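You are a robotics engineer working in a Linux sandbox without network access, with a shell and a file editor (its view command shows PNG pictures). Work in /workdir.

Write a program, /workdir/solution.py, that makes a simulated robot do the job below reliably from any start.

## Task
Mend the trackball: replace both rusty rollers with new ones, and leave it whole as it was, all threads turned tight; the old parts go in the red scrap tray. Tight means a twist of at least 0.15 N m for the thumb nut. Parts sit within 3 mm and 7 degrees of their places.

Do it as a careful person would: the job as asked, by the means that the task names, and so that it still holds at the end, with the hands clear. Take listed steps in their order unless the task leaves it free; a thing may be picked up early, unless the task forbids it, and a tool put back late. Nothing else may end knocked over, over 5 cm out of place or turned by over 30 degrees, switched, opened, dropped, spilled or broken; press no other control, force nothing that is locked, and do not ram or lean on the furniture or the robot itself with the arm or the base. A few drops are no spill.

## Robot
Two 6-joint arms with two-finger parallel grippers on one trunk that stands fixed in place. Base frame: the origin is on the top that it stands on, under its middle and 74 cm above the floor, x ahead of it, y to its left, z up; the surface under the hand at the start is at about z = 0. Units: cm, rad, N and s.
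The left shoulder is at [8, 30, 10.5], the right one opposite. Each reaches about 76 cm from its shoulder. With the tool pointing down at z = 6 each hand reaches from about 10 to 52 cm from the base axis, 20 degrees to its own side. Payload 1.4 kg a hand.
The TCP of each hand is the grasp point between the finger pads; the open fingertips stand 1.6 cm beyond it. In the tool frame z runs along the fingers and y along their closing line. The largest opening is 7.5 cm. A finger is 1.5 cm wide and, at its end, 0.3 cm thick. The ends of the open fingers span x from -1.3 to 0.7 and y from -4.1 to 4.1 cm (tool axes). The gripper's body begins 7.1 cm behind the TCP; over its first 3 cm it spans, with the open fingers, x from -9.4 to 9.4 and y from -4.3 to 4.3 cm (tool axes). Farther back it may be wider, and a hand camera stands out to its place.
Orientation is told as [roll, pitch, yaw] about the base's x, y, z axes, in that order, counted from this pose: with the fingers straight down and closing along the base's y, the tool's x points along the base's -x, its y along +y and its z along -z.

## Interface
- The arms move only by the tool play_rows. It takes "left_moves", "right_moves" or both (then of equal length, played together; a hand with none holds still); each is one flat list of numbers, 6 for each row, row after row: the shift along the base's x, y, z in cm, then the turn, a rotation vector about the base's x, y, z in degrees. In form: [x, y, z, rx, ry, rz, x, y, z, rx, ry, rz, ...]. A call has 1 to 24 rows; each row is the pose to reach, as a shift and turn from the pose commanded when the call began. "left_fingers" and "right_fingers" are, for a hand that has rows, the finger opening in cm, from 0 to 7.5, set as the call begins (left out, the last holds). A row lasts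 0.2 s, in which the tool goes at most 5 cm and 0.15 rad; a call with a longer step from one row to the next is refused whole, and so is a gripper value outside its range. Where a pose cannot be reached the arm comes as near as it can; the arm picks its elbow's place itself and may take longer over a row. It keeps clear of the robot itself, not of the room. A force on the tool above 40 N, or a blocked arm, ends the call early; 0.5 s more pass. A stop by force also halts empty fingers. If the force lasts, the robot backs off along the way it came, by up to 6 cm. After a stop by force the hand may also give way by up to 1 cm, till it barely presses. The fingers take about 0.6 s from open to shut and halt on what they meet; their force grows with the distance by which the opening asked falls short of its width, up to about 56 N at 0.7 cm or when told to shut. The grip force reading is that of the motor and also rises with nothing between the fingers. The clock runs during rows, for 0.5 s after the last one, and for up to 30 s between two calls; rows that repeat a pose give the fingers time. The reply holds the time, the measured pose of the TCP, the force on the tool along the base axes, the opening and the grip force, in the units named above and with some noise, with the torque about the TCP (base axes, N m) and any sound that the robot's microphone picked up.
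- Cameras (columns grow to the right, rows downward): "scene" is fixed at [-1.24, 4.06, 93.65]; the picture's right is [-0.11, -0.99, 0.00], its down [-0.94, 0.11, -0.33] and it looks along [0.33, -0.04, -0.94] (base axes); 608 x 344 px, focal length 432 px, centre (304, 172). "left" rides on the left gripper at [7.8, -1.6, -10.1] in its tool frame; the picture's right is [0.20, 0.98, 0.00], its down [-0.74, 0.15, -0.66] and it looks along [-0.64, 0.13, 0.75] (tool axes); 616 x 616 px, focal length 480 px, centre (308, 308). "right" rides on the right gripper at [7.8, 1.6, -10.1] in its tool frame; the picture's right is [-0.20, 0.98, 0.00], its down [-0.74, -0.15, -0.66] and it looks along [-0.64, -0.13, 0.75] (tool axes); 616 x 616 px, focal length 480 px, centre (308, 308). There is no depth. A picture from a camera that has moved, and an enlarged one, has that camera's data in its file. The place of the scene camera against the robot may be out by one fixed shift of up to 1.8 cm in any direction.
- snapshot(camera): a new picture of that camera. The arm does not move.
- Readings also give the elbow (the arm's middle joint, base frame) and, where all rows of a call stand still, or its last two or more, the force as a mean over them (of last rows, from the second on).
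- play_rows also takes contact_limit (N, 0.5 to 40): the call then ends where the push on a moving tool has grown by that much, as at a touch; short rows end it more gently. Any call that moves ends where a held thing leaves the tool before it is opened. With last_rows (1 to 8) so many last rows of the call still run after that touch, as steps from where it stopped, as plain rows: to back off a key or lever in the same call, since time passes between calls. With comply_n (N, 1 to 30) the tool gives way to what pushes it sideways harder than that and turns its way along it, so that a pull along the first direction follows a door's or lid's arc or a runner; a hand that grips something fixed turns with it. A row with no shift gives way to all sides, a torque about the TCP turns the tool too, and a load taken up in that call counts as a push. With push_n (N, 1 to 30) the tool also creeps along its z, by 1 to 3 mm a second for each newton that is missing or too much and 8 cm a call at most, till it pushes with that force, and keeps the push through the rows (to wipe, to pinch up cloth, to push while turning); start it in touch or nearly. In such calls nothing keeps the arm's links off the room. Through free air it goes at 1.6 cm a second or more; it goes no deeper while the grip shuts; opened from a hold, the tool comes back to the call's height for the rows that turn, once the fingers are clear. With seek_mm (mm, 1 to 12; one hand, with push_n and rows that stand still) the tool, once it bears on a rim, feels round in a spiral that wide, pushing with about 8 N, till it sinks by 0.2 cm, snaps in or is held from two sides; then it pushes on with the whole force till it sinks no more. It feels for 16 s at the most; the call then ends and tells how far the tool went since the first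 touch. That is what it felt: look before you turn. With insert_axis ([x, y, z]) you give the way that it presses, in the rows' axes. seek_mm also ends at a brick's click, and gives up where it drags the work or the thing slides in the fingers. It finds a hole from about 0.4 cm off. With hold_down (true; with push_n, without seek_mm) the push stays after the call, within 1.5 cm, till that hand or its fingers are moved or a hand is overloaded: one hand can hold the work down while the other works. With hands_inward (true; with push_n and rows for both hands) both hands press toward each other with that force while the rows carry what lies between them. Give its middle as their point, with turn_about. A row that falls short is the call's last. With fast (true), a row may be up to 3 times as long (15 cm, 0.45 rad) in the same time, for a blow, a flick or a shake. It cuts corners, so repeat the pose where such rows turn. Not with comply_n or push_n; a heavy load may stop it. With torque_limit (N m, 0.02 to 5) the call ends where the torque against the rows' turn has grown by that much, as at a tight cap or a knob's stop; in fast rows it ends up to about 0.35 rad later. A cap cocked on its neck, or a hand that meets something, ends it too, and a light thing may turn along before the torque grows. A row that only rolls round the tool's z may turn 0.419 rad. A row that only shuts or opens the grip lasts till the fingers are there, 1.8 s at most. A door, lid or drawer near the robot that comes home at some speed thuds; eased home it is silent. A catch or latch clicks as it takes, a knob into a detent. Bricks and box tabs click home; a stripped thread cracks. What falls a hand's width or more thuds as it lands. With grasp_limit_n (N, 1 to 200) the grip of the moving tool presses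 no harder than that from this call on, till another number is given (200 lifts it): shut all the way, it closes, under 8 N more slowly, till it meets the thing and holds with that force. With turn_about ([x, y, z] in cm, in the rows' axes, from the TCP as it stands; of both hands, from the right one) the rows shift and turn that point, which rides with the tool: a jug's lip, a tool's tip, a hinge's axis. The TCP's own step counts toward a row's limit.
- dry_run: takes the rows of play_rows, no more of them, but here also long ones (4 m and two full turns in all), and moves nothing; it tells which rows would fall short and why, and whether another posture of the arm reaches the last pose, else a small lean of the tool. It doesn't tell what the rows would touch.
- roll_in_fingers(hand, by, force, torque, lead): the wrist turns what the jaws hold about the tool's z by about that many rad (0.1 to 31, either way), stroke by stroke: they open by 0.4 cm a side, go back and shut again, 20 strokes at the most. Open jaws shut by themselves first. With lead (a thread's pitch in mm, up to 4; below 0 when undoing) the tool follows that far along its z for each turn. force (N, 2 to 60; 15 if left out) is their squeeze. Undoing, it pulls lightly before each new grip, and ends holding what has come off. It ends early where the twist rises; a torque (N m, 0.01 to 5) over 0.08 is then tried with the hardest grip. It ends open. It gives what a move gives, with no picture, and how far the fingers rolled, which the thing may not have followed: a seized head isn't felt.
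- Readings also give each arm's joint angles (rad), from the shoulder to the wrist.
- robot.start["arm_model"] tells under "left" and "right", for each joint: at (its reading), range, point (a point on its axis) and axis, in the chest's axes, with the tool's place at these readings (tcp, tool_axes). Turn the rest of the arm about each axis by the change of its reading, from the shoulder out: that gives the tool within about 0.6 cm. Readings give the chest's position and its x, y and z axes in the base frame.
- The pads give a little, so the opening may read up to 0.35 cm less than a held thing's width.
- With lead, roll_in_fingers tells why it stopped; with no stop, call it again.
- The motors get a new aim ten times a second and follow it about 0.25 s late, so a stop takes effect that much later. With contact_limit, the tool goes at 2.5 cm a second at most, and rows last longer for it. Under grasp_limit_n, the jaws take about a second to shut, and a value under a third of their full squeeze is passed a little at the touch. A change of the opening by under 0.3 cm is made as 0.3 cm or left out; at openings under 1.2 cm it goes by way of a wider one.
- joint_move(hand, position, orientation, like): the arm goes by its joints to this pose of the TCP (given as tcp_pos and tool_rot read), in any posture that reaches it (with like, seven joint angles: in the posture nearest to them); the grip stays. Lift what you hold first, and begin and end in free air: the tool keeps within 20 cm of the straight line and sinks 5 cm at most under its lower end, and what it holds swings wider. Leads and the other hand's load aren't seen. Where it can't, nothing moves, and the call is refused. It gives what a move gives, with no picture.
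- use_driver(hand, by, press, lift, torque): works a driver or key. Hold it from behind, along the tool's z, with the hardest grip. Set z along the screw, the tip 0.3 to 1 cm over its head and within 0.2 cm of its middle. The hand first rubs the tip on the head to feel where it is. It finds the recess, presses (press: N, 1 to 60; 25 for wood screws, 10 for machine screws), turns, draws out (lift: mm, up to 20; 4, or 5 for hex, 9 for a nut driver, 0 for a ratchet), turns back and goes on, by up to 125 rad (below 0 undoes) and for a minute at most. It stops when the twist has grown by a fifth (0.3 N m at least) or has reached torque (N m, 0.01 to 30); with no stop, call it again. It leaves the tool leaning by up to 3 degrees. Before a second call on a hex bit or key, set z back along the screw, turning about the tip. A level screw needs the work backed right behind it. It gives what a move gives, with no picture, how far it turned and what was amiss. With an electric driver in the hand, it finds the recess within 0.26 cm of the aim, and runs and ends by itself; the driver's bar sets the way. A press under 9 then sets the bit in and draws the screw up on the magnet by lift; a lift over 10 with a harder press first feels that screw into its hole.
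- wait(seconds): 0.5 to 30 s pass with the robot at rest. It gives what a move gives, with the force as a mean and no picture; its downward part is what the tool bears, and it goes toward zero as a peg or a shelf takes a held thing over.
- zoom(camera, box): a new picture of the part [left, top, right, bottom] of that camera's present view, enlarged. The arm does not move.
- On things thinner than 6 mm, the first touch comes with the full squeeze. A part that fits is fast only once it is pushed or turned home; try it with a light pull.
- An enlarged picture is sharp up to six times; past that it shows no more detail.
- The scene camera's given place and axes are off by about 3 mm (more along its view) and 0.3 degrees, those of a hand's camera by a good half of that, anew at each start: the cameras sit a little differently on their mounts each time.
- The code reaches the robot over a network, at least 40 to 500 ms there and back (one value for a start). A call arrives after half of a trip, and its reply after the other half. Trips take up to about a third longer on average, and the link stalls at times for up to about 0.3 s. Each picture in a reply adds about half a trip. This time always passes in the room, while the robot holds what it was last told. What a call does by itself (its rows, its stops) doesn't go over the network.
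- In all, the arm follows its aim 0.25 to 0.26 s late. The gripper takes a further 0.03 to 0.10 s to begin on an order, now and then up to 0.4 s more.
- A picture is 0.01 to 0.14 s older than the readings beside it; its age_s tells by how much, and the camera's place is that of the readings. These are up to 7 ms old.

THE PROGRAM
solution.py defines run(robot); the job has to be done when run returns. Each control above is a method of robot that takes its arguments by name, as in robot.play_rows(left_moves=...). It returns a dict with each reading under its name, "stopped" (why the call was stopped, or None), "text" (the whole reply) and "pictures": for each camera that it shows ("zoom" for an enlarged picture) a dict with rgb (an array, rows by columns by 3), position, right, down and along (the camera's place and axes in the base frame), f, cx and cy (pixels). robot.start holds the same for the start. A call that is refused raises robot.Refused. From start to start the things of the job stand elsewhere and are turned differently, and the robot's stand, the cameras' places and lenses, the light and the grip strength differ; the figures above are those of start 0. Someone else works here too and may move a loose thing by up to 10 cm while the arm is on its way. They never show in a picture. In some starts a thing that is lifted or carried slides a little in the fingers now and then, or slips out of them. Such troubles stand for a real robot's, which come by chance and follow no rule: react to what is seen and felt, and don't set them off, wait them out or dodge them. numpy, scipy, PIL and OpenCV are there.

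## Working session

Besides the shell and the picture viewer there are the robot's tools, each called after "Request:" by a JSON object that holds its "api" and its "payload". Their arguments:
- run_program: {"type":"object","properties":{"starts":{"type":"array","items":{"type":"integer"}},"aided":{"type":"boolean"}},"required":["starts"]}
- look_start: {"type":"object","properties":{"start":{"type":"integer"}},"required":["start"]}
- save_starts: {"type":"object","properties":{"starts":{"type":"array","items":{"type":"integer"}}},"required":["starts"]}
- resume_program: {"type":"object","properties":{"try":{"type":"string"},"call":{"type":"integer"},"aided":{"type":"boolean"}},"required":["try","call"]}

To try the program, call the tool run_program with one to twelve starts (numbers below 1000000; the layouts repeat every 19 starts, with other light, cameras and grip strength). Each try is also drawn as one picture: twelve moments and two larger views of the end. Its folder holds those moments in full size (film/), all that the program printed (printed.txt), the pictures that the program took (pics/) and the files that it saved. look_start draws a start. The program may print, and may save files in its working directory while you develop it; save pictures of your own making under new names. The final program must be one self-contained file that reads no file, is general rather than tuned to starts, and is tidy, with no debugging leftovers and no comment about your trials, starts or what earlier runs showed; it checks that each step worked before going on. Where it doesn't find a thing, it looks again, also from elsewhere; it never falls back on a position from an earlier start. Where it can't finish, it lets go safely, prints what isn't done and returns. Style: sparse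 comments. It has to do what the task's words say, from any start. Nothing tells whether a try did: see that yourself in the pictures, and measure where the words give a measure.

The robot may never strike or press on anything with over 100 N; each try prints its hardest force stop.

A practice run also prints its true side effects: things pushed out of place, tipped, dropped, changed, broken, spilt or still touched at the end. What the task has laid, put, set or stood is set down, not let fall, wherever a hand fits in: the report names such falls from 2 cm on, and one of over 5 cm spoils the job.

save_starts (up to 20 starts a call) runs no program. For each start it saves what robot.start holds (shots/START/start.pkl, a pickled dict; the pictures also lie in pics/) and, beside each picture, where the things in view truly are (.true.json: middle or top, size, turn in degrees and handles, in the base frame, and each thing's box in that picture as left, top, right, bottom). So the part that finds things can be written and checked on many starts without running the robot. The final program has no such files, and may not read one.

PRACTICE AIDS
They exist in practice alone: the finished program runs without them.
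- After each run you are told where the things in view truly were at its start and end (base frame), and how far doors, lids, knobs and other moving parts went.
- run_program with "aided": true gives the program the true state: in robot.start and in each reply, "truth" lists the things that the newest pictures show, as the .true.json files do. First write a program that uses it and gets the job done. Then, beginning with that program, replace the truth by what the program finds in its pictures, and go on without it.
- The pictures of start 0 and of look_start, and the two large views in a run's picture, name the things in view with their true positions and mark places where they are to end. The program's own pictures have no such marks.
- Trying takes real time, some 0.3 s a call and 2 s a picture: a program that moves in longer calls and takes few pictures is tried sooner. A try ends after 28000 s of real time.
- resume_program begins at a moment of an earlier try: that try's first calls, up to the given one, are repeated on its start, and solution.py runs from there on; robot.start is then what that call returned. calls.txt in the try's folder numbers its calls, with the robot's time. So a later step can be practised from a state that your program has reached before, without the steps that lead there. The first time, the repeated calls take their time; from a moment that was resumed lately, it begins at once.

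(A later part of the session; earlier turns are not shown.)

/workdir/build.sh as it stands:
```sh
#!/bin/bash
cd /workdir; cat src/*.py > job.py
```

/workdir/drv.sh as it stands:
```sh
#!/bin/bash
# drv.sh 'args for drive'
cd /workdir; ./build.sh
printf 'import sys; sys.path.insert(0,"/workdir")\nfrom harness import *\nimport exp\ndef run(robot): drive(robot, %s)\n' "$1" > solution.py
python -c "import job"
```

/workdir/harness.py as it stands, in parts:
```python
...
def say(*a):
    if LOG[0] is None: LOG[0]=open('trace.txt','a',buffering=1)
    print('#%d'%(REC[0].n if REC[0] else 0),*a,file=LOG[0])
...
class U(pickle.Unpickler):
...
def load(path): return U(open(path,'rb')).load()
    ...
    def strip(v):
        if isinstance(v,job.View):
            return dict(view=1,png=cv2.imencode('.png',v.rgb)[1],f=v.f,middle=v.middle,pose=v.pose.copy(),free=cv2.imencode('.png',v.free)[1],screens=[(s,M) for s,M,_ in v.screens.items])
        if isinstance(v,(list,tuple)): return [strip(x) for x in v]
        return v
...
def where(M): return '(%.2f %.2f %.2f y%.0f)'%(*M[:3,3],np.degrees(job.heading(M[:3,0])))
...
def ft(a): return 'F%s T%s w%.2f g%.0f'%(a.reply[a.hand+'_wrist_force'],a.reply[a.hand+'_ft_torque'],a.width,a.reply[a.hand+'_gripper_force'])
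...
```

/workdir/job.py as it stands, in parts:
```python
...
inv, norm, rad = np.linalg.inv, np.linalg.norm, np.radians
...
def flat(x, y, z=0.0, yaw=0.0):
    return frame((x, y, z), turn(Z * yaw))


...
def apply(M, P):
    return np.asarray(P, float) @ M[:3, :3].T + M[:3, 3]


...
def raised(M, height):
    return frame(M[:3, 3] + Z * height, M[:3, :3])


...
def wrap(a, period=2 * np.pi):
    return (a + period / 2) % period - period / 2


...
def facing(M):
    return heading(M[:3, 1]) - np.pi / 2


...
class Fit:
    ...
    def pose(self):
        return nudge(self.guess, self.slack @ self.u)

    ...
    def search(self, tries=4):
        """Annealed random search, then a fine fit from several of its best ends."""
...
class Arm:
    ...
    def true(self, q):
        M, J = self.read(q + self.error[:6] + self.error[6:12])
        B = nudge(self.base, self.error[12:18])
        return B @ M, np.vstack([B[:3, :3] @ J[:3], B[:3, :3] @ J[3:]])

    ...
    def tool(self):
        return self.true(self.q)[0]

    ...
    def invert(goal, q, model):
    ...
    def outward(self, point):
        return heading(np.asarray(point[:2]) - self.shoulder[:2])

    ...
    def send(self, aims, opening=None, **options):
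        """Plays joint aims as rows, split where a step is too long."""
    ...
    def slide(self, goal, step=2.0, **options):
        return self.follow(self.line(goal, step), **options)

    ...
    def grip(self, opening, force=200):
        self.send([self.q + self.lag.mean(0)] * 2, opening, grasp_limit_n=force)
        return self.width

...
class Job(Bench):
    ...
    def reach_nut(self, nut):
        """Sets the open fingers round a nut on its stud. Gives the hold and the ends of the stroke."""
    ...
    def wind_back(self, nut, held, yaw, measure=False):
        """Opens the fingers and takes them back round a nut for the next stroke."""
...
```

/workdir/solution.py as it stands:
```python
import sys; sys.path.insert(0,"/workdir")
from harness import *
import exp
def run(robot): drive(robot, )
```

```bash
cd /workdir; python - <<'E'
import pickle,numpy as np
np.set_printoptions(precision=2,suppress=True,linewidth=170)
for s in (0,44):
    m=pickle.load(open('shots/%d/start.pkl'%s,'rb'))['arm_model']['left']
    for k,v in m.items(): print(k,np.array(v).tolist() if k!='x' else '')
E
grep -h twist_home runs/021*/trace.txt runs/020*/trace.txt | cut -c1-420
```

```text
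at [0.00977, 0.43284, 0.00017, 1.31144, 1.4008, 1.56469, 0.01012]
range [[-2.58309, 3.01942], [-1.53589, 2.05949], [0.0, 0.0], [0.03491, 3.05433], [-1.53589, 1.53589], [0.03491, 3.10669], [-2.05949, 2.05949]]
point [[6.0, 30.0, -4.09], [8.0, 29.98, 0.0], [8.0, 29.98, 0.0], [19.07, 29.87, 23.97], [44.24, 29.62, 25.65], [48.16, 29.59, 18.24], [44.2, 29.6, 14.72]]
axis [[0.0, 0.0, -1.0], [0.0098, 1.0, 0.0], [0.0, 0.0, 0.0], [0.0098, 1.0, 0.0], [0.0098, 1.0, 0.0], [0.9999, -0.0098, -0.0035], [0.0036, 0.006, 1.0]]
slides [False, False, False, False, False, False, False]
tcp [39.75, 29.52, 1.64]
tool_axes [[-1.0, -0.0003, 0.0036], [-0.0004, 1.0, -0.006], [-0.0036, -0.006, -1.0]]
at [0.00995, 0.43302, 0.00017, 1.31441, 1.40359, 1.56294, 0.00855]
range [[-2.58309, 3.01942], [-1.53589, 2.05949], [0.0, 0.0], [0.03491, 3.05433], [-1.53589, 1.53589], [0.03491, 3.10669], [-2.05949, 2.05949]]
point [[6.0, 30.0, -4.09], [8.0, 29.98, 0.0], [8.0, 29.98, 0.0], [19.08, 29.87, 23.97], [44.25, 29.61, 25.57], [48.13, 29.58, 18.13], [44.15, 29.59, 14.64]]
axis [[0.0, 0.0, -1.0], [0.01, 1.0, 0.0], [0.0, 0.0, 0.0], [0.01, 1.0, 0.0], [0.01, 1.0, 0.0], [0.9999, -0.01, -0.0094], [0.0095, 0.0077, 0.9999]]
slides [False, False, False, False, False, False, False]
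tcp [39.62, 29.5, 1.58]
tool_axes [[-1.0, 0.0015, 0.0095], [0.0014, 1.0, -0.0077], [-0.0095, -0.0077, -0.9999]]
#787    twist_home True [0.1, 0.2, 0.23, 0.28, 0.33, 0.29, 0.3, 0.29, 0.32, 0.38, 0.39, 0.4, 0.4, 0.41, 0.47, 0.55, 0.57] (-5.01 5.57 8.07 y-49 l3) F[0.0, -5.4, 1.8] T[0.27, -0.11, 0.57] w2.18 g56
#950    twist_home True [0.09, 0.23, 0.33, 0.32, 0.34, 0.38, 0.28, 0.35, 0.19, 0.26, 0.23, 0.2, 0.32, 0.46, 0.29, 0.24, 0.22, 0.28, 0.26, 0.27, 0.26, 0.24, 0.27, 0.4, 0.3, 0.31, 0.29, 0.28, 0.28, 0.33, 0.35, 0.28, 0.36, 0.34, 0.28, 0.33, 0.33, 0.3, 0.34, 0.33, 0.33, 0.33, 0.36, 0.38, 0.34, 0.4, 0.42] (4.66 -4.45 8.12 y-15 l7) F[2.1, -7.5, -0.8] T[0.23, 0.12, 0.42] w2.18 g56
#571    twist_home True [0.07, 0.14, 0.22, 0.23, 0.23, 0.24, 0.25, 0.21, 0.25, 0.29, 0.32, 0.33, 0.36, 0.22, 0.19, 0.17, 0.23, 0.2, 0.18, 0.2, 0.31, 0.29, 0.29, 0.23, 0.32, 0.36, 0.31, 0.37, 0.36, 0.37, 0.36, 0.41, 0.43, 0.4, 0.41] (-4.61 5.41 8.08 y-84 l6) F[-6.7, -7.9, 2.0] T[0.41, -0.65, 0.41] w2.22 g51
#737    twist_home False [0.06, 0.22, 0.17, 0.11, 0.12, 0.16, 0.17, 0.17, 0.21, 0.19, 0.22, 0.21, 0.24, 0.24, 0.25, 0.25, 0.29, 0.29, 0.29, 0.3, 0.3, 0.32, 0.26, 0.25, 0.28, 0.28, 0.27, 0.31, 0.28, 0.32, 0.3, 0.32, 0.31, 0.35, 0.36, 0.33, 0.3, 0.26, 0.21, 0.18, 0.24, 0.18, 0.14, 0.18, 0.24, 0.31, 0.26, 0.31, 0.29, 0.29] (5.52 -4.28 8.07 y-90 l5) F[-3.8, -8.7, 3.3] T[0.19, -0.54, 0.29] w2.22 g52
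#781    twist_home True [-0.01, 0.21, 0.36, 0.39, 0.44, 0.41, 0.24, 0.24, 0.23, 0.22, 0.21, 0.22, 0.26, 0.27, 0.28, 0.24, 0.24, 0.33, 0.33, 0.3, 0.31, 0.28, 0.36, 0.35, 0.31, 0.32, 0.34, 0.35, 0.33, 0.36, 0.32, 0.36, 0.44, 0.32, 0.35, 0.36, 0.39, 0.41, 0.42] (4.48 -4.65 8.21 y17 l6) F[3.2, -5.8, 0.3] T[0.78, 0.63, 0.42] w2.37 g51
#604    twist_home True [0.06, 0.18, 0.24, 0.22, 0.23, 0.33, 0.35, 0.34, 0.32, 0.38, 0.35, 0.35, 0.42, 0.37, 0.35, 0.29, 0.31, 0.31, 0.22, 0.18, 0.15, 0.14, 0.14, 0.23, 0.22, 0.2, 0.24, 0.29, 0.27, 0.3, 0.26, 0.25, 0.28, 0.25, 0.26, 0.3, 0.33, 0.27, 0.27, 0.32, 0.28, 0.28, 0.39, 0.33, 0.35, 0.37, 0.4] (-4.63 5.81 8.08 y-58 l8) F[-6.0, -8.3, 0.8] T[0.42, -0.42, 0.4] w2.21 g60
#714    twist_home False [0.08, 0.09, 0.08, 0.09, 0.09, 0.07, 0.1] (5.02 -5.12 8.03 y83 l6) F[-4.5, -3.8, 0.1] T[-0.07, 0.15, 0.1] w2.29 g60
#733    twist_home False [0.07, 0.06, 0.07, 0.05, 0.1, 0.07, 0.06] (5.12 -5.26 8.08 y118 l6) F[-2.1, -2.1, -0.7] T[-0.05, 0.08, 0.06] w2.31 g60
#744    twist_home False [0.12, 0.12, 0.09, 0.11, 0.11, 0.11, 0.07] (5.01 -4.99 8.00 y53 l7) F[-3.6, -4.3, 0.6] T[0.15, 0.19, 0.07] w2.29 g60
#800    twist_home False [0.14, 0.12, 0.11, 0.16, 0.17, 0.12, 0.2, 0.23, 0.15, 0.18, 0.18, 0.17, 0.18, 0.16, 0.16, 0.18, 0.24, 0.17, 0.23, 0.25, 0.22, 0.25, 0.22, 0.25, 0.29, 0.27, 0.25, 0.27, 0.24, 0.26, 0.31, 0.31, 0.29, 0.31, 0.29, 0.29, 0.27, 0.29, 0.3, 0.31, 0.33, 0.31, 0.3, 0.26, 0.33, 0.29, 0.33, 0.36, 0.33, 0.32] (4.72 -4.60 8.04 y-10 l6) F[1.1, -10.0, -1.1] T[0.38, 0.01, 0.32] w2.27 g59
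#829    twist_home True [-0.12, 0.08, 0.23, 0.26, 0.24, 0.23, 0.18, 0.2, 0.11, 0.17, 0.24, 0.3, 0.31, 0.37, 0.43, 0.37, 0.4, 0.44, 0.4, 0.38, 0.46, 0.46] (4.86 -5.09 8.05 y103 l6) F[4.3, 0.5, -0.4] T[-0.34, 0.5, 0.46] w2.16 g60
#664    twist_home True [0.02, 0.15, 0.18, 0.23, 0.23, 0.24, 0.24, 0.24, 0.33, 0.35, 0.35, 0.36, 0.37, 0.36, 0.18, 0.29, 0.28, 0.32, 0.32, 0.32, 0.32, 0.31, 0.28, 0.23, 0.32, 0.3, 0.32, 0.23, 0.23, 0.35, 0.3, 0.31, 0.36, 0.36, 0.44, 0.4, 0.43, 0.29, 0.32, 0.3, 0.28, 0.27, 0.29, 0.36, 0.39, 0.29, 0.34, 0.45, 0.46] (-4.67 6.23 8.14 y-60 l9) F[-7.8, -8.2, 1.8] T[0.24, -0.68, 0.46] w2.35 g53
#554    twist_home False [0.04, 0.03, 0.07, 0.04, 0.15, 0.04, 0.1] (-5.38 4.94 8.22 y21 l1) F[1.3, -2.0, 0.6] T[0.54, 0.16, 0.1] w2.23 g54
#581    twist_home True [0.03, 0.12, 0.13, 0.08, 0.11, 0.31, 0.38, 0.39, 0.66, 0.53, 0.42, 0.52] (-5.44 5.03 8.14 y17 l2) F[-1.3, -3.0, -0.8] T[0.6, 0.45, 0.52] w2.26 g54
#681    twist_home False [0.04, 0.1, 0.11, 0.09, 0.1, 0.08, 0.13] (4.98 -5.41 8.19 y124 l1) F[4.0, 0.8, 0.5] T[-0.31, 0.61, 0.13] w2.34 g54
#695    twist_home True [0.06, 0.05, 0.25, 0.4, 0.52, 0.58, 0.48, 0.6] (5.07 -5.33 8.01 y130 l0) F[0.8, -1.0, 0.0] T[-0.59, 0.5, 0.6] w2.23 g54
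#537    twist_home True [0.13, 0.2, 0.34, 0.35, 0.32, 0.38, 0.32, 0.37, 0.37] (-4.85 4.95 8.05 y-59 l1) F[-1.9, -0.6, 0.5] T[0.12, -0.17, 0.37] w2.17 g60
#628    twist_home False [0.08, 0.11, 0.08, 0.07, 0.08, 0.11, 0.08] (5.13 -5.05 8.09 y112 l9) F[2.9, 1.7, 0.2] T[-0.07, 0.37, 0.08] w2.20 g60
#698    twist_home True [0.08, 0.21, 0.24, 0.24, 0.27, 0.23, 0.26, 0.26, 0.21, 0.3, 0.29, 0.32, 0.28, 0.3, 0.24, 0.33, 0.26, 0.49, 0.43] (5.17 -4.85 8.07 y37 l9) F[0.2, -4.0, 0.3] T[0.21, 0.02, 0.43] w2.23 g60
```

```bash
cd /workdir; cat exp.py; ls old; grep -l roll_in_fingers runs/*/calls.txt old/* 2>/dev/null; ls runs | tr '\n' ' '; cat shots/44/*scene*.true.json 2>/dev/null | head -c 1500; ls shots/44 shots/44/pics
```

```text
dev0.py
exp.py
job1.py
kin.py
src1
t1.py
t10.py
t11.py
t12.py
t2.py
t3.py
t4.py
t4b.py
t4c.py
t5.py
t6.py
t7.py
t8.py
t9.py
vis0.py
runs/005_start11/calls.txt
002_start11 003_start11 004_start11 004_start3 005_start11 006_start11 007_start11 008_start11 009_start20 009_start25 009_start28 009_start36 010_start19 010_start21 010_start22 010_start23 010_start24 010_start26 010_start27 010_start29 010_start30 010_start31 010_start32 010_start33 011_start11 012_start11 012_start13 012_start3 012_start7 013_start3 014_start11 014_start13 014_start3 014_start7 015_start3 016_start3 017_start3 018_start3 019_start3 020_start3 021_start38 021_start39 021_start40 021_start41 021_start42 021_start43 021_start44 021_start45 021_start46 021_start47 shots/44:
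pics
start.pkl

shots/44/pics:
000_left.json
000_left.png
000_left.true.json
000_right.json
000_right.png
000_right.true.json
000_scene.json
000_scene.png
000_scene.true.json
```

```bash
cd /workdir; python -c "
import json
for t in json.load(open('shots/44/pics/000_scene.true.json')): print(t)" | cut -c1-330; grep -n -B2 -A2 roll_in runs/005_start11/calls.txt | cut -c1-260 | head -60; grep -n -i -A3 "roll" runs/005_start11/printed.txt | cut -c1-400 | head -60
```

```text
time_s
things
14-14 17.2 s play_rows
15-15 17.3 s snapshot
16:16 64.5 s roll_in_fingers
17-17 64.6 s snapshot
18-18 65.9 s play_rows
--
43-43 97.5 s play_rows
44-44 97.6 s snapshot
45:45 144.2 s roll_in_fingers
46-46 144.3 s snapshot
47-47 145.3 s play_rows
16:   #16 roll_in_fingers the arm has no room for the strokes fingers rolled: -1.815 | strokes: 6 | stopped: the arm has no room for the strokes
17-64.5 [-0.02  0.05  0.01  0.02  0.    2.11] [0.69 0.3  1.66 1.17 1.5  2.05] 2.23 [2.3, -1.0, 0.6] [0.04, -0.01, -0.02]
18-sight (np.float64(0.63), 95) moved [ 0.1   0.05  0.13 -0.06 -0.2   0.1 ]
19-width 2.21
--
35:   #45 roll_in_fingers the arm has no room for the strokes fingers rolled: -2.025 | strokes: 6 | stopped: the arm has no room for the strokes
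36-144.2 [-0.15  0.14 -0.08 -0.02  0.02  2.11] [ 0.68  0.51  1.37  1.27  1.58 -2.05] 2.31 [3.7, 3.5, 2.1] [-0.02, 0.05, -0.03]
37-sight (np.float64(0.64), 214) moved [ 0.08 -0.05  0.01 -0.04 -0.28 -0.1 ]
38-width 2.29
```

```bash
cd /workdir; python -c "
import json
for t in json.load(open('shots/44/pics/000_scene.true.json'))['things']: print(t)" | cut -c1-300; grep -n "CHECKPOINT 1[34]" runs/021_start*/trace.txt | cut -c1-80; t() { awk -v a=$2 -v b=$3 '{n=substr($1,2)+0} n>=a && n<=b' runs/$1/trace.txt | cut -c1-${4:-150}; }; t 021_start42 530 612 | grep -v "settle"
```

```text
{'name': 'new roller', 'centre': [18.9, 14.4, 2.4], 'size': [4.8, 2.6, 2.6], 'yaw': 143.0, 'tilt': 13, 'foot_top_z': [0.7, 4.2], 'box': [311, 241, 322, 260]}
{'name': 'new roller', 'centre': [24.6, -14.8, 2.5], 'size': [4.8, 2.6, 2.6], 'yaw': -76.0, 'tilt': 158, 'foot_top_z': [0.5, 4.4], 'box': [368, 184, 382, 200]}
{'name': 'ball', 'centre': [31.3, 7.6, 4.9], 'size': [5.7, 5.7, 5.7], 'yaw': -90.0, 'tilt': 1, 'foot_top_z': [1.9, 7.8], 'box': [291, 197, 311, 210]}
{'name': 'trackball cover', 'centre': [31.3, 7.6, 5.7], 'size': [12.8, 12.8, 3.4], 'yaw': -90.0, 'tilt': 0, 'foot_top_z': [4.0, 7.4], 'box': [287, 187, 335, 232]}
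{'name': 'thumb nut', 'centre': [26.3, 12.6, 6.9], 'size': [2.4, 2.4, 1.2], 'yaw': -90.0, 'tilt': 0, 'foot_top_z': [6.3, 7.5], 'box': [295, 214, 305, 222]}
{'name': 'thumb nut', 'centre': [36.3, 2.6, 6.9], 'size': [2.4, 2.4, 1.2], 'yaw': -90.0, 'tilt': 0, 'foot_top_z': [6.3, 7.5], 'box': [297, 182, 307, 190]}
{'name': 'red scrap tray', 'top': [39.8, -15.4, 1.8], 'size': [14.0, 9.0], 'yaw': 90.0}
{'name': 'scrap tray', 'centre': [39.8, -15.4, 2.7], 'size': [15.0, 10.0, 2.5], 'yaw': -90.0, 'tilt': 0, 'foot_top_z': [1.4, 3.9], 'box': [310, 153, 365, 188]}
{'name': 'trackball base', 'centre': [31.3, 7.6, 4.2], 'size': [12.8, 12.8, 5.5], 'yaw': -90.0, 'tilt': 0, 'foot_top_z': [1.4, 6.9], 'box': [291, 202, 335, 239]}
{'name': 'trackball project board', 'centre': [31.3, 7.6, 1.6], 'size': [74.0, 30.0, 3.2], 'yaw': -90.0, 'tilt': 0, 'foot_top_z': [0.0, 3.2], 'box': [149, 151, 427, 332]}
{'name': 'trackball leaflet', 'centre': [56.7, 8.5, 13.3], 'size': [42.0, 19.3, 26.5], 'yaw': -90.0, 'tilt': 0, 'foot_top_z': [0.0, 26.5], 'box': [155, 79, 313, 229]}
{'name': 'monitor plug', 'centre': [30.1, 55.3, 0.6], 'size': [1.2, 1.2, 5.0], 'yaw': -90.0, 'tilt': 90, 'foot_top_z': [0.0, 1.2], 'box': [133, 313, 146, 328]}
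{'name': 'monitor plug', 'centre': [30.1, 59.5, 0.6], 'size': [1.2, 1.2, 5.0], 'yaw': -90.0, 'tilt': 90, 'foot_top_z': [0.0, 1.2], 'box': [114, 324, 127, 340]}
{'name': 'patch lead', 'centre': [20.5, 57.5, 0.3], 'corners': [[15.1, 59.4, 0.2], [14.9, 55.9, 0.2], [27.7, 55.3, 0.6], [27.7, 59.5, 0.6]], 'top_z': 0.6, 'box': [125, 327, 159, 344]}
{'name': 'phono plug', 'centre': [29.8, 62.3, 0.6], 'size': [1.2, 1.2, 4.5], 'yaw': -90.0, 'tilt': 90, 'foot_top_z': [0.0, 1.2], 'box': [102, 333, 113, 344]}
runs/021_start38/trace.txt:511:#668 CHECKPOINT 13 t=1000
runs/021_start38/trace.txt:564:#791 CHECKPOINT 14 t=1208
runs/021_start39/trace.txt:270:#442 CHECKPOINT 13 t=576
runs/021_start39/trace.txt:326:#576 CHECKPOINT 14 t=779
runs/021_start41/trace.txt:275:#461 CHECKPOINT 13 t=822
runs/021_start41/trace.txt:327:#609 CHECKPOINT 14 t=1091
runs/021_start42/trace.txt:398:#516 CHECKPOINT 13 t=876
runs/021_start43/trace.txt:273:#461 CHECKPOINT 13 t=616
runs/021_start43/trace.txt:329:#585 CHECKPOINT 14 t=808
#531   locate thumb nut 0.62/1.00 [-0.02 -0.02 0.01 0.9 1.3 -0.0] (-10.36 18.36 1.40 y0)  case - ar 0.58/76[0.01 0.01 0.00 -0.0 -0.0 0.1]
#534   locate thumb nut 0.62/1.00 [-0.03 -0.01 0.03 0.9 1.1 0.0] (-10.36 18.32 1.40 y0)  case - ar 0.53/44[0.02 -0.00 0.01 -0.0 -0.0 -0.0]
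#541    grip (0, 30) (-10.51 18.52 3.21 y-60 l0) F[1.2, 0.1, 0.4] T[-0.02, -0.02, -0.03] w2.22 g25
#544   load thumb nut 0.52/0.54 [-0.05 -0.04 0.01 -0.4 1.2 0.0] (-10.39 18.39 3.99 y-60) w2.18 case - ar 0.63/102[0.04 0.05 0.00 0.1 -0.1 0.2]
#546   travel left (-5.15 4.74 11.02 y69 l1) 7.8s
#547   load thumb nut 0.47/0.54 [-0.01 -0.00 0.02 0.0 0.8 -0.0] (-4.98 5.11 9.25 y69) w2.18 case 0.68/247[-0.01 0.09 0.03 0.0 -0.0 0.2] ar 0.75/169[0.
#554   load thumb nut 0.49/0.54 [-0.00 0.00 0.01 0.0 0.2 -0.0] (-5.00 4.95 7.61 y69) w2.18 case 0.62/215[0.02 0.05 -0.01 0.1 -0.0 0.1] ar 0.71/152[-0.
#558   load thumb nut 0.54/0.54 [0.00 0.00 0.00 0.0 0.1 -0.0] (-5.04 4.91 7.11 y69) w2.18 case 0.58/214[-0.04 -0.04 -0.04 -0.0 0.1 -0.1] ar 0.67/152[-
#565    wind -3.79 [-0.02 -0.09 0.31 -0.7 -0.4 0.6] F[1.6, -3.4, 4.6] T[-0.17, 0.08, 0.05] w2.18 g31
#567    stud [-0.27 -0.06  1.81] (-4.65 5.09 8.55 y-149 l2) F[-3.0, 4.6, -2.8] T[-0.25, -0.14, 0.0] w2.18 g31
#572    grip (3.7,) (-4.85 4.92 8.53 y-149 l2) F[-0.6, 1.9, 0.0] T[0.01, 0.04, -0.05] w3.70 g0
#573   travel left (-5.16 5.11 11.01 y-40 l0) 6.1s
#574   gauge 0.500 -> 0.519 case 0.53/344[0.01 -0.02 -0.00 0.0 -0.1 -0.2] ar 0.69/161[-0.02 0.01 0.03 -0.0 0.1 0.1]
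#579    wind -3.78 [-0.14 -0.26 -0.05 -0.6 0.2 0.7] F[4.2, -4.3, 3.3] T[-0.05, 0.12, 0.06] w2.26 g20
#583    wind -3.79 [-0.19 -0.27 -0.11 -0.7 0.6 0.5] F[4.0, -3.9, 1.6] T[0.08, 0.2, 0.1] w2.30 g25
#586    wind -3.79 [-0.15 -0.22 -0.09 -0.3 0.3 0.3] F[3.6, -2.1, 4.0] T[0.07, 0.19, 0.05] w2.33 g26
#589    wind -3.79 [-0.12 -0.17 -0.03 -0.4 0.3 0.5] F[1.9, -2.9, 2.4] T[-0.17, 0.08, 0.06] w2.33 g26
#593    wind -3.79 [-0.11 -0.17 -0.02 -0.4 0.3 0.7] F[3.3, -4.1, 1.7] T[-0.06, 0.01, 0.12] w2.24 g18
#597    wind -3.79 [-0.09 -0.20 -0.03 -0.4 0.5 0.8] F[0.2, -0.8, 0.3] T[-0.22, -0.04, 0.05] w2.22 g19
#602    grip (0,) (-5.09 4.71 8.13 y69 l0) F[0.3, -0.1, -0.5] T[0.13, 0.13, -0.03] w2.26 g53
#604    wind -3.50 [-0.04 -0.13 -0.06 -0.1 0.2 0.5] F[3.2, -3.3, 2.1] T[0.12, 0.17, 0.06] w2.24 g53
#608    grip (0,) (-5.14 4.76 8.15 y69 l0) F[-1.0, 2.0, -1.0] T[-0.12, -0.24, 0.01] w2.29 g53
#610    wind -3.49 [-0.05 -0.13 -0.01 -0.3 0.1 0.7] F[2.1, -1.1, 2.3] T[-0.14, 0.05, 0.08] w2.27 g53
```

```bash
cd /workdir; cat > exp.py <<'E'
from harness import *
from job import *
def truth(j,nut):
    r=j.robot.snapshot(camera=j.arm.hand); T=r['truth']; T=T['things'] if isinstance(T,dict) else T
    p=apply(inv(j.arm.base),nut.pose[:3,3])
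    n=min([t for t in T if t['name']=='thumb nut'],key=lambda t:norm(t['centre']-p))
    b=[t for t in T if t['name']=='trackball base']
    return n['yaw'],n['centre'],b and (b[0]['yaw'],b[0]['tilt'])
def creep(j,nut,held,sign,n,d=0.05,top=0.6):
    arm=j.arm; out=arm.outward(nut.pose[:3,3]); y0=out+wrap(facing(arm.tool)-out); axis=arm.tool@held
    path=[arm.q]
    for k in range(1,n+1):
        path.append(arm.invert(flat(*axis[:3,3],y0+sign*k*d)@inv(held),path[-1],arm.true))
        step=path[-1]-path[-2]; way=np.sign(step)
        arm.send([path[-1]+np.where(way>0,arm.lag[1],arm.lag[0])])
        say('   creep cmd %.0f tool %.1f'%(np.degrees(sign*k*d),np.degrees(wrap(facing(arm.tool)-y0))),truth(j,nut),ft(arm),np.round((arm.aim-arm.q)*1000))
        if abs(arm.reply[arm.hand+'_ft_torque'][2])>top: break
def fn(j):
    nut=j.nuts[0]; held,low,high=j.reach_nut(nut); arm=j.arm; mid=(low+high)/2
    j.wind_back(nut,held,mid,True); arm.grip(0); say('START',truth(j,nut))
    creep(j,nut,held,1,26); say('BACK')
    j.wind_back(nut,held,mid+1.2,True); arm.grip(0); say('START',truth(j,nut))
    creep(j,nut,held,-1,50); arm.grip(0); say('END',truth(j,nut))
    j.wind_back(nut,held,mid-1,True); arm.grip(0); say('START',truth(j,nut))
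    creep(j,nut,held,1,30,top=0.9); arm.grip(3.7)
    arm.slide(raised(arm.tool,3))
E
./drv.sh "until=3, after=exp.fn"
```

```text
(no output)
```

Request:
{"api": "run_program", "payload": {"starts": [42,43], "aided": true}}

```text
start 42: the program ran to its end; ended at 242 s after 253 calls; force stops 0; side effects: none; picture: runs/024_start42/film.png
truly, at the start (base frame, cm): new roller middle [17.3, -8.7, 2.4], turned -104.0 degrees; new roller middle [29.4, -2.6, 2.4], turned -148.0 degrees; ball middle [31.3, 7.6, 4.9], turned -90.0 degrees; trackball cover middle [31.3, 7.6, 5.7], turned -90.0 degrees; thumb nut middle [26.3, 12.6, 6.9], turned -90.0 degrees; thumb nut middle [36.3, 2.6, 6.9], turned -90.0 degrees; red scrap tray top [38.2, -14.6, 1.8], turned 99.0 degrees; scrap tray middle [38.2, -14.6, 2.7], turned -81.0 degrees; trackball base middle [31.3, 7.6, 4.2], turned -90.0 degrees; trackball project board middle [31.3, 7.6, 1.6], turned -90.0 degrees; trackball leaflet middle [57.0, 8.5, 13.3], turned -90.0 degrees; monitor plug middle [30.1, 55.3, 0.6], turned -90.0 degrees; monitor plug middle [30.1, 59.5, 0.6], turned -90.0 degrees; patch lead middle [20.5, 57.5, 0.3]; phono plug middle [29.8, 62.3, 0.6], turned -90.0 degrees; phono plug middle [29.8, 66.5, 0.6], turned -90.0 degrees
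truly, at the end (base frame, cm): new roller middle [17.3, -8.7, 2.4], turned -104.0 degrees; new roller middle [29.4, -2.5, 2.4], turned -148.0 degrees; ball middle [31.3, 7.6, 4.9], turned -89.0 degrees; trackball cover middle [31.3, 7.6, 5.7], turned -89.0 degrees; thumb nut middle [26.2, 12.6, 6.9], turned -86.0 degrees; thumb nut middle [36.3, 2.6, 6.9], turned -89.0 degrees; rusty roller middle [34.6, 6.9, 3.6], turned -90.0 degrees; red scrap tray top [38.2, -14.6, 1.8], turned 100.0 degrees; trackball base middle [31.3, 7.6, 4.2], turned -89.0 degrees; trackball project board middle [31.3, 7.6, 1.6], turned -90.0 degrees; scrap tray middle [38.2, -14.6, 2.7], turned -80.0 degrees; trackball leaflet middle [57.0, 8.5, 13.3], turned -90.0 degrees; monitor plug middle [30.1, 55.3, 0.6], turned -90.0 degrees
end step 3 calls 253 sim 241 wall 721 cpu 16

start 43: the program ran to its end; ended at 154 s after 226 calls; force stops 0; side effects: none; picture: runs/024_start43/film.png
truly, at the start (base frame, cm): new roller middle [41.6, -3.9, 2.4], turned 112.0 degrees; new roller middle [34.8, -13.5, 2.5], turned 94.0 degrees; ball middle [31.3, -2.4, 4.9], turned -90.0 degrees; trackball cover middle [31.3, -2.4, 5.7], turned -90.0 degrees; thumb nut middle [26.3, 2.6, 6.9], turned -90.0 degrees; thumb nut middle [36.3, -7.4, 6.9], turned -90.0 degrees; red scrap tray top [39.8, -25.4, 1.8], turned 90.0 degrees; scrap tray middle [39.8, -25.4, 2.7], turned -90.0 degrees; trackball base middle [31.3, -2.4, 4.2], turned -90.0 degrees; trackball project board middle [31.3, -2.4, 1.6], turned -90.0 degrees; trackball leaflet middle [56.3, -2.4, 13.3], turned -90.0 degrees
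truly, at the end (base frame, cm): new roller middle [41.6, -3.9, 2.4], turned 112.0 degrees; new roller middle [34.8, -13.5, 2.5], turned 94.0 degrees; ball middle [31.3, -2.4, 4.9], turned -90.0 degrees; trackball cover middle [31.3, -2.4, 5.7], turned -90.0 degrees; thumb nut middle [26.2, 2.5, 6.9], turned -28.0 degrees; rusty roller middle [34.6, -3.1, 3.6], turned -90.0 degrees; red scrap tray top [39.8, -25.4, 1.8], turned 90.0 degrees; trackball base middle [31.3, -2.4, 4.2], turned -90.0 degrees; trackball project board middle [31.3, -2.4, 1.6], turned -90.0 degrees; scrap tray middle [39.8, -25.4, 2.7], turned -90.0 degrees; trackball leaflet middle [56.3, -2.4, 13.3], turned -90.0 degrees
end step 3 calls 226 sim 154 wall 404 cpu 21
```

```bash
cd /workdir; for s in 42 43; do echo == $s; grep -E "creep|START|END|BACK" runs/024_start$s/trace.txt | python -c "
import sys,re
line=''
for l in sys.stdin:
    if 'creep' in l:
        m=re.search(r'cmd (\S+) tool (\S+) \((\S+), .*?F\[(.*?)\] T\[(.*?)\]',l)
        F=eval(m[4]); T=eval(m[5])
        line+='%s:%s %.2f f%.0f | '%(round(float(m[2])),round(float(m[3])),T[2],(F[0]**2+F[1]**2)**.5)
    else:
        if line: print(line); line=''
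        print(l.strip()[:80])
print(line)
"; done
```

```text
== 42
#23 START (-90.0, [26.3, 12.6, 6.9], (-90.0, 0))
1:-89 -0.18 f1 | 5:-86 -0.15 f4 | 8:-83 -0.16 f5 | 11:-80 -0.12 f5 | 14:-77 -0.14 f4 | 16:-74 -0.11 f4 | 20:-71 -0.09 f4 | 23:-68 -0.07 f3 | 26:-66 -0.08 f5 | 28:-63 -0.08 f6 | 31:-60 -0.07 f5 | 34:-57 -0.11 f2 | 37:-54 -0.10 f5 | 40:-51 -0.06 f5 | 43:-49 -0.10 f7 | 45:-46 -0.09 f5 | 48:-43 -0.05 f5 | 51:-40 -0.06 f5 | 54:-37 -0.05 f6 | 57:-35 -0.07 f3 | 60:-31 -0.07 f6 | 63:-29 -0.08 f5 | 66:-26 -0.06 f6 | 68:-23 -0.09 f6 | 71:-20 -0.07 f5 | 74:-17 -0.11 f2 | 
#75 BACK
#82 START (-17.0, [26.3, 12.6, 6.9], (-90.0, 0))
-2:-20 0.06 f6 | -5:-22 0.10 f4 | -8:-25 0.09 f2 | -11:-28 0.01 f0 | -14:-31 0.03 f4 | -17:-34 0.05 f3 | -20:-37 0.08 f5 | -22:-40 0.08 f7 | -25:-42 0.11 f8 | -28:-45 0.10 f4 | -31:-48 0.05 f3 | -33:-50 0.09 f4 | -36:-54 0.11 f1 | -39:-57 0.08 f4 | -42:-59 0.08 f3 | -45:-62 0.11 f3 | -48:-66 0.07 f4 | -51:-68 0.07 f3 | -54:-71 0.07 f1 | -56:-74 0.09 f3 | -59:-76 0.11 f2 | -62:-79 0.13 f4 | -65:-82 0.15 f2 | -68:-85 0.16 f2 | -71:-88 0.10 f1 | -73:-91 0.17 f1 | -76:-94 0.09 f1 | -79:-96 0.18 f1 | -82:-99 0.21 f5 | -84:-102 0.20 f5 | -87:-104 0.20 f4 | -90:-107 0.22 f4 | -93:-110 0.29 f8 | -96:-113 0.24 f4 | -99:-116 0.23 f5 | -101:-118 0.22 f2 | -104:-120 0.27 f4 | -106:-123 0.23 f3 | -110:-126 0.27 f4 | -112:-129 0.32 f1 | -115:-132 0.28 f5 | -118:-134 0.28 f3 | -120:-137 0.28 f3 | -123:-139 0.35 f4 | -126:-142 0.38 f4 | -129:-144 0.34 f3 | -132:-146 0.35 f3 | -135:-149 0.30 f3 | -138:-151 0.35 f6 | -141:-154 0.36 f4 | 
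#184 END (-154.0, [26.4, 12.7, 6.9], (-91.0, 0))
#191 START (-154.0, [26.4, 12.7, 6.9], (-91.0, 0))
2:-154 -0.18 f3 | 5:-154 -0.14 f4 | 8:-154 -0.12 f4 | 10:-154 -0.27 f5 | 12:-153 -0.52 f6 | 14:-152 -0.55 f5 | 16:-151 -0.77 f8 | 18:-149 -0.71 f4 | 21:-148 -0.84 f4 | 23:-146 -0.81 f4 | 26:-144 -0.82 f1 | 29:-141 -0.78 f5 | 32:-139 -0.79 f4 | 35:-136 -0.74 f2 | 38:-133 -0.72 f4 | 42:-129 -0.70 f3 | 44:-127 -0.68 f4 | 47:-124 -0.63 f1 | 51:-120 -0.57 f1 | 54:-118 -0.62 f1 | 57:-114 -0.47 f2 | 60:-112 -0.45 f2 | 63:-108 -0.41 f4 | 66:-105 -0.39 f4 | 69:-102 -0.32 f4 | 72:-99 -0.37 f3 | 75:-96 -0.27 f3 | 79:-92 -0.28 f3 | 81:-90 -0.22 f3 | 84:-86 -0.17 f2 | 
== 43
#23 START (-90.0, [26.3, 2.6, 6.9], (-90.0, 0))
2:-89 -0.18 f1 | 4:-86 -0.18 f3 | 8:-83 -0.18 f5 | 11:-80 -0.16 f3 | 14:-77 -0.14 f3 | 16:-74 -0.08 f4 | 20:-71 -0.14 f4 | 22:-68 -0.11 f3 | 25:-65 -0.09 f2 | 28:-62 -0.09 f1 | 31:-59 -0.11 f2 | 34:-56 -0.11 f6 | 36:-54 -0.12 f3 | 40:-50 -0.12 f2 | 42:-48 -0.11 f4 | 45:-44 -0.11 f7 | 48:-42 -0.12 f6 | 51:-39 -0.06 f5 | 54:-36 -0.08 f4 | 57:-33 -0.11 f6 | 60:-30 -0.08 f5 | 62:-28 -0.11 f2 | 65:-25 -0.10 f5 | 68:-21 -0.07 f4 | 70:-19 -0.09 f5 | 74:-16 -0.07 f5 | 
#75 BACK
#80 START (-16.0, [26.3, 2.6, 6.9], (-90.0, 0))
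-2:-18 0.11 f9 | -5:-20 0.11 f0 | -8:-24 0.08 f3 | -11:-27 0.05 f9 | -14:-29 0.08 f4 | -17:-33 0.09 f1 | -20:-35 0.08 f4 | -22:-38 0.03 f6 | -26:-41 0.07 f7 | -28:-43 0.10 f4 | -31:-46 0.06 f4 | -34:-49 0.09 f4 | -37:-52 0.09 f6 | -40:-55 0.12 f5 | -43:-58 0.09 f8 | -45:-60 0.13 f4 | -48:-63 0.09 f4 | -51:-66 0.14 f5 | -54:-69 0.13 f2 | -57:-71 0.14 f2 | -60:-74 0.15 f4 | -62:-77 0.09 f5 | -65:-79 0.15 f3 | -68:-82 0.20 f5 | -70:-85 0.19 f9 | -73:-88 0.21 f1 | -76:-88 0.22 f7 | -79:-89 0.24 f4 | -81:-92 0.18 f2 | -84:-94 0.32 f5 | -86:-96 0.38 f7 | -89:-99 0.45 f7 | -92:-101 0.46 f8 | -94:-104 0.47 f9 | -97:-106 0.45 f10 | -100:-109 0.48 f4 | -102:-111 0.59 f8 | -105:-113 0.61 f7 | 
#158 END (-114.0, [26.4, 2.7, 6.9], (-90.0, 0))
#164 START (-114.0, [26.4, 2.7, 6.9], (-90.0, 0))
1:-113 -0.34 f5 | 3:-111 -0.43 f7 | 6:-108 -0.42 f3 | 9:-105 -0.31 f6 | 12:-102 -0.35 f5 | 15:-99 -0.31 f5 | 18:-96 -0.31 f3 | 21:-93 -0.25 f6 | 24:-90 -0.23 f5 | 27:-87 -0.15 f5 | 30:-84 -0.17 f4 | 33:-81 -0.17 f4 | 36:-78 -0.11 f4 | 40:-75 -0.11 f4 | 43:-71 -0.12 f9 | 46:-69 -0.13 f6 | 49:-65 -0.12 f2 | 51:-63 -0.08 f3 | 54:-60 -0.04 f4 | 57:-57 -0.06 f3 | 60:-54 -0.08 f3 | 62:-51 -0.10 f3 | 66:-48 -0.07 f3 | 68:-45 -0.07 f5 | 71:-43 -0.10 f3 | 74:-40 -0.10 f4 | 77:-37 -0.11 f4 | 80:-34 -0.10 f3 | 83:-31 -0.09 f2 | 86:-28 -0.06 f3 | 
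```

```bash
cd /workdir; for s in 42 43; do echo == $s; grep -E "creep|START|END|BACK" runs/024_start$s/trace.txt | sed -E 's/creep cmd //; s/\[2[0-9.]+, [0-9.]+, 6.9\], //; s/ +/ /g' | awk 'NR>50 && NR%3==0 || /START/' | cut -c1-150; done
```

```text
== 42
#23 START (-90.0, (-90.0, 0))
#82 START (-17.0, (-90.0, 0))
#126 -63 tool -62.1 (-79.0, (-90.0, 0)) F[-3.0, 2.4, -2.4] T[0.15, -0.16, 0.13] w2.32 g53 [ 7. 9. -7. 6. 1. -21.]
#132 -72 tool -70.9 (-88.0, (-90.0, 0)) F[0.9, -0.8, 0.1] T[0.26, 0.09, 0.1] w2.32 g53 [ 6. -12. 7. -2. -0. -19.]
#138 -80 tool -78.8 (-96.0, (-90.0, 0)) F[1.0, -0.5, 1.0] T[-0.01, -0.25, 0.18] w2.33 g53 [ 8. -14. 8. -2. -2. -29.]
#144 -89 tool -87.0 (-104.0, (-90.0, 0)) F[3.6, -2.4, 0.9] T[0.18, -0.34, 0.2] w2.33 g53 [ 9. -15. 9. -1. 0. -35.]
#150 -97 tool -95.5 (-113.0, (-90.0, 0)) F[3.0, -2.7, -0.3] T[-0.03, -0.3, 0.24] w2.32 g53 [ 8. -18. 13. -4. -1. -36.]
#156 -106 tool -103.6 (-120.0, (-90.0, 0)) F[2.7, -2.4, 0.8] T[-0.14, -0.32, 0.27] w2.33 g53 [ 9. -17. 13. -2. -2. -45.]
#162 -115 tool -112.0 (-129.0, (-90.0, 0)) F[0.1, -0.7, 0.6] T[-0.05, -0.57, 0.32] w2.33 g53 [ 9. -19. 14. -0. -1. -48.]
#168 -123 tool -120.5 (-137.0, (-91.0, 0)) F[1.9, -2.4, 1.3] T[-0.16, -0.39, 0.28] w2.33 g53 [ 9. -19. 14. 0. 0. -49.]
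#174 -132 tool -129.2 (-144.0, (-91.0, 0)) F[2.1, -1.4, 1.0] T[-0.15, -0.44, 0.34] w2.32 g53 [ 8. -19. 14. -0. -1. -49.]
#180 -140 tool -137.7 (-151.0, (-91.0, 0)) F[4.4, -4.0, 2.2] T[-0.1, -0.06, 0.35] w2.32 g53 [ 9. -16. 12. 3. 9. -50.]
#191 START (-154.0, (-91.0, 0))
#197 9 tool 7.8 (-154.0, (-91.0, 0)) F[-3.7, 1.4, 0.4] T[0.12, 0.27, -0.12] w2.18 g53 [ -9. 4. -2. -4. -11. 14.]
#203 17 tool 13.5 (-152.0, (-91.0, 0)) F[-3.5, 3.7, 1.1] T[0.06, 0.16, -0.55] w2.17 g52 [-14. 12. -10. -2. -11. 59.]
#209 26 tool 20.7 (-148.0, (-91.0, 0)) F[-3.9, 2.0, 0.3] T[0.1, 0.0, -0.84] w2.18 g53 [-14. 8. -6. -8. -6. 84.]
#215 34 tool 28.8 (-141.0, (-90.0, 0)) F[-3.9, 2.5, 0.0] T[0.05, 0.23, -0.78] w2.21 g53 [-17. 8. -7. -7. -8. 89.]
#221 43 tool 38.1 (-133.0, (-90.0, 0)) F[-3.4, 1.6, -0.8] T[-0.12, 0.12, -0.72] w2.22 g53 [-16. 6. -5. -7. -4. 78.]
#227 52 tool 47.3 (-124.0, (-90.0, 0)) F[-1.4, -0.3, 0.9] T[-0.13, 0.14, -0.63] w2.22 g53 [-15. 9. -8. -3. -2. 68.]
#233 60 tool 56.9 (-114.0, (-90.0, 0)) F[-2.3, 0.8, 1.7] T[-0.31, 0.0, -0.47] w2.23 g53 [-11. 7. 7. -5. 0. 55.]
#239 69 tool 66.1 (-105.0, (-90.0, 0)) F[2.5, -2.7, 0.3] T[-0.09, 0.0, -0.39] w2.22 g53 [-11. -10. 4. -8. -1. 43.]
#245 77 tool 75.2 (-96.0, (-90.0, 0)) F[2.2, -2.6, -0.1] T[-0.29, -0.04, -0.27] w2.22 g53 [-11. -13. 7. -11. -1. 35.]
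#251 86 tool 84.5 (-86.0, (-89.0, 0)) F[0.5, -2.3, 0.2] T[-0.29, -0.06, -0.17] w2.22 g53 [ -9. -19. 12. -17. 4. 26.]
== 43
#23 START (-90.0, (-90.0, 0))
#80 START (-16.0, (-90.0, 0))
#124 -63 tool -62.3 (-77.0, (-90.0, 0)) F[-1.4, 4.5, 0.0] T[0.14, 0.09, 0.09] w2.23 g54 [ 4. 12. -10. 8. 3. -20.]
#130 -72 tool -70.3 (-85.0, (-90.0, 0)) F[5.3, -7.4, 2.0] T[0.24, 0.17, 0.19] w2.23 g54 [ 4. -9. 5. -1. 1. -30.]
#136 -80 tool -78.7 (-89.0, (-90.0, 0)) F[1.9, -3.8, -0.6] T[0.06, -0.17, 0.24] w2.17 g54 [ 6. -8. 4. -2. 3. -31.]
#142 -89 tool -86.5 (-96.0, (-90.0, 0)) F[2.2, -6.6, 2.7] T[0.04, -0.22, 0.38] w2.17 g54 [ 8. -12. 9. -6. 4. -43.]
#148 -97 tool -94.3 (-104.0, (-90.0, 0)) F[4.3, -7.5, 2.2] T[0.16, 0.1, 0.47] w2.16 g54 [ 9. -11. 8. -3. 3. -54.]
#154 -106 tool -102.4 (-111.0, (-90.0, 0)) F[4.0, -7.1, 2.3] T[0.12, 0.31, 0.59] w2.16 g54 [ 11. -10. 7. 0. 3. -62.]
#164 START (-114.0, (-90.0, 0))
#170 9 tool 5.9 (-108.0, (-90.0, 0)) F[-1.8, 2.4, 0.6] T[0.01, -0.24, -0.42] w2.34 g54 [-10. 12. -11. 6. -7. 46.]
#176 17 tool 14.9 (-99.0, (-90.0, 0)) F[-3.6, 3.4, 0.3] T[0.21, 0.03, -0.31] w2.34 g54 [ -9. 12. -11. 6. -6. 41.]
#182 26 tool 24.2 (-90.0, (-90.0, 0)) F[-3.6, 3.7, -0.6] T[0.17, 0.0, -0.23] w2.34 g54 [ -8. 13. -11. 7. -4. 29.]
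#188 34 tool 33.3 (-81.0, (-90.0, 0)) F[-2.3, 3.7, -0.3] T[0.36, 0.31, -0.17] w2.34 g54 [ -8. 13. -11. 8. -5. 21.]
#194 43 tool 42.8 (-71.0, (-90.0, 0)) F[-5.1, 7.1, -0.3] T[-0.39, -0.34, -0.12] w2.34 g54 [-5. 10. -8. 5. -3. 7.]
#200 52 tool 51.2 (-63.0, (-90.0, 0)) F[-2.8, 1.7, 0.3] T[0.17, 0.0, -0.08] w2.34 g54 [-6. 11. -8. 6. -4. 10.]
#206 60 tool 59.8 (-54.0, (-90.0, 0)) F[-2.6, 0.7, -0.7] T[0.15, 0.01, -0.08] w2.34 g54 [ -6. -10. 4. -4. -5. 8.]
#212 69 tool 68.5 (-45.0, (-90.0, 0)) F[1.2, -5.2, 1.0] T[-0.1, -0.16, -0.07] w2.34 g54 [-5. -9. 4. -3. -4. 9.]
#218 77 tool 77.1 (-37.0, (-90.0, 0)) F[0.8, -3.9, 0.4] T[-0.2, -0.18, -0.11] w2.34 g54 [ -6. -12. 7. -6. -5. 7.]
#224 86 tool 85.5 (-28.0, (-90.0, 0)) F[0.9, -2.7, 0.4] T[-0.38, -0.28, -0.06] w2.34 g54 [ -4. -14. 8. -8. -0. 13.]
```

```bash
cd /workdir; cat > exp.py <<'E'
from harness import *
from job import *
def truth(j,nut):
    r=j.robot.snapshot(camera=j.arm.hand); T=r['truth']; T=T['things'] if isinstance(T,dict) else T
    p=apply(inv(j.arm.base),nut.pose[:3,3])
    n=min([t for t in T if t['name']=='thumb nut'],key=lambda t:norm(t['centre']-p))
    return n['yaw']
def creep(j,nut,held,sign,n,d=0.08,top=0.6):
    arm=j.arm; out=arm.outward(nut.pose[:3,3]); y0=out+wrap(facing(arm.tool)-out); axis=nut.pose
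    path=[arm.q]; line=[]; a=truth(j,nut)
    for k in range(1,n+1):
        path.append(arm.invert(flat(*axis[:3,3],y0+sign*k*d)@inv(held),path[-1],arm.true))
        step=path[-1]-path[-2]; way=np.sign(step)
        arm.send([path[-1]+np.where(way>0,arm.lag[1],arm.lag[0])])
        t=arm.reply[arm.hand+'_ft_torque'][2]; line.append('%.0f'%(-100*sign*t))
        if abs(t)>top: break
    say('CREEP %+d twist %.0f nut %.0f..%.0f tool %.0f w%.2f Fz%.0f:'%(sign,np.degrees(y0-out),a,truth(j,nut),np.degrees(wrap(facing(arm.tool)-y0)),arm.width,arm.reply[arm.hand+'_wrist_force'][2]),' '.join(line))
    return k
def fn(j):
    nut=j.nuts[0]; held,low,high=j.reach_nut(nut); arm=j.arm; mid=(low+high)/2
    j.wind_back(nut,held,mid,True); arm.grip(0)
    creep(j,nut,held,1,10)
    for k,(tw,dz) in enumerate(((0.9,0),(1.1,0),(1.3,0),(0.0,0),(0.9,0.4),(0.9,-0.3))):
        j.wind_back(nut,held,mid+tw,False); arm.grip(0)
        z=nut.pose; nut.pose=raised(z,dz)
        n=creep(j,nut,held,-1,24,top=0.55)
        creep(j,nut,held,1,n,top=0.9); nut.pose=z
    arm.grip(3.7); arm.slide(raised(arm.tool,3))
E
./drv.sh "until=3, after=exp.fn"
```

```text
(no output)
```

Request:
{"api": "run_program", "payload": {"starts": [42,43], "aided": true}}

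```text
start 42: the program ran to its end; ended at 378 s after 333 calls; force stops 0; side effects: none; picture: runs/025_start42/film.png
truly, at the start (base frame, cm): new roller middle [17.3, -8.7, 2.4], turned -104.0 degrees; new roller middle [29.4, -2.6, 2.4], turned -148.0 degrees; ball middle [31.3, 7.6, 4.9], turned -90.0 degrees; trackball cover middle [31.3, 7.6, 5.7], turned -90.0 degrees; thumb nut middle [26.3, 12.6, 6.9], turned -90.0 degrees; thumb nut middle [36.3, 2.6, 6.9], turned -90.0 degrees; red scrap tray top [38.2, -14.6, 1.8], turned 99.0 degrees; scrap tray middle [38.2, -14.6, 2.7], turned -81.0 degrees; trackball base middle [31.3, 7.6, 4.2], turned -90.0 degrees; trackball project board middle [31.3, 7.6, 1.6], turned -90.0 degrees; trackball leaflet middle [57.0, 8.5, 13.3], turned -90.0 degrees; monitor plug middle [30.1, 55.3, 0.6], turned -90.0 degrees; monitor plug middle [30.1, 59.5, 0.6], turned -90.0 degrees; patch lead middle [20.5, 57.5, 0.3]; phono plug middle [29.8, 62.3, 0.6], turned -90.0 degrees; phono plug middle [29.8, 66.5, 0.6], turned -90.0 degrees
truly, at the end (base frame, cm): new roller middle [17.3, -8.7, 2.4], turned -104.0 degrees; new roller middle [29.4, -2.5, 2.4], turned -148.0 degrees; ball middle [31.4, 7.6, 4.9], turned -91.0 degrees; trackball cover middle [31.3, 7.6, 5.7], turned -91.0 degrees; thumb nut middle [26.4, 12.7, 6.9], turned -8.0 degrees; thumb nut middle [36.3, 2.6, 6.9], turned -91.0 degrees; rusty roller middle [34.7, 6.9, 3.6], turned -91.0 degrees; red scrap tray top [38.2, -14.6, 1.8], turned 99.0 degrees; trackball base middle [31.3, 7.6, 4.2], turned -91.0 degrees; trackball project board middle [31.3, 7.6, 1.6], turned -90.0 degrees; scrap tray middle [38.2, -14.6,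 2.7], turned -81.0 degrees; trackball leaflet middle [57.0, 8.5, 13.3], turned -90.0 degrees; monitor plug middle [30.1, 55.3, 0.6], turned -90.0 degrees
end step 3 calls 333 sim 377 wall 1011 cpu 16

start 43: the program ran to its end; ended at 264 s after 296 calls; force stops 0; side effects: none; picture: runs/025_start43/film.png
truly, at the start (base frame, cm): new roller middle [41.6, -3.9, 2.4], turned 112.0 degrees; new roller middle [34.8, -13.5, 2.5], turned 94.0 degrees; ball middle [31.3, -2.4, 4.9], turned -90.0 degrees; trackball cover middle [31.3, -2.4, 5.7], turned -90.0 degrees; thumb nut middle [26.3, 2.6, 6.9], turned -90.0 degrees; thumb nut middle [36.3, -7.4, 6.9], turned -90.0 degrees; red scrap tray top [39.8, -25.4, 1.8], turned 90.0 degrees; scrap tray middle [39.8, -25.4, 2.7], turned -90.0 degrees; trackball base middle [31.3, -2.4, 4.2], turned -90.0 degrees; trackball project board middle [31.3, -2.4, 1.6], turned -90.0 degrees; trackball leaflet middle [56.3, -2.4, 13.3], turned -90.0 degrees
truly, at the end (base frame, cm): new roller middle [41.5, -3.9, 2.4], turned 112.0 degrees; ball middle [31.3, -2.4, 4.9], turned -89.0 degrees; trackball cover middle [31.3, -2.4, 5.7], turned -89.0 degrees; thumb nut middle [26.2, 2.5, 6.9], turned -45.0 degrees; thumb nut middle [36.3, -7.3, 6.9], turned -89.0 degrees; red scrap tray top [39.8, -25.4, 1.8], turned 90.0 degrees; trackball base middle [31.3, -2.4, 4.2], turned -89.0 degrees; trackball project board middle [31.3, -2.4, 1.6], turned -90.0 degrees; scrap tray middle [39.8, -25.4, 2.7], turned -90.0 degrees; trackball leaflet middle [56.3, -2.4, 13.3], turned -90.0 degrees
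end step 3 calls 296 sim 264 wall 722 cpu 21
```

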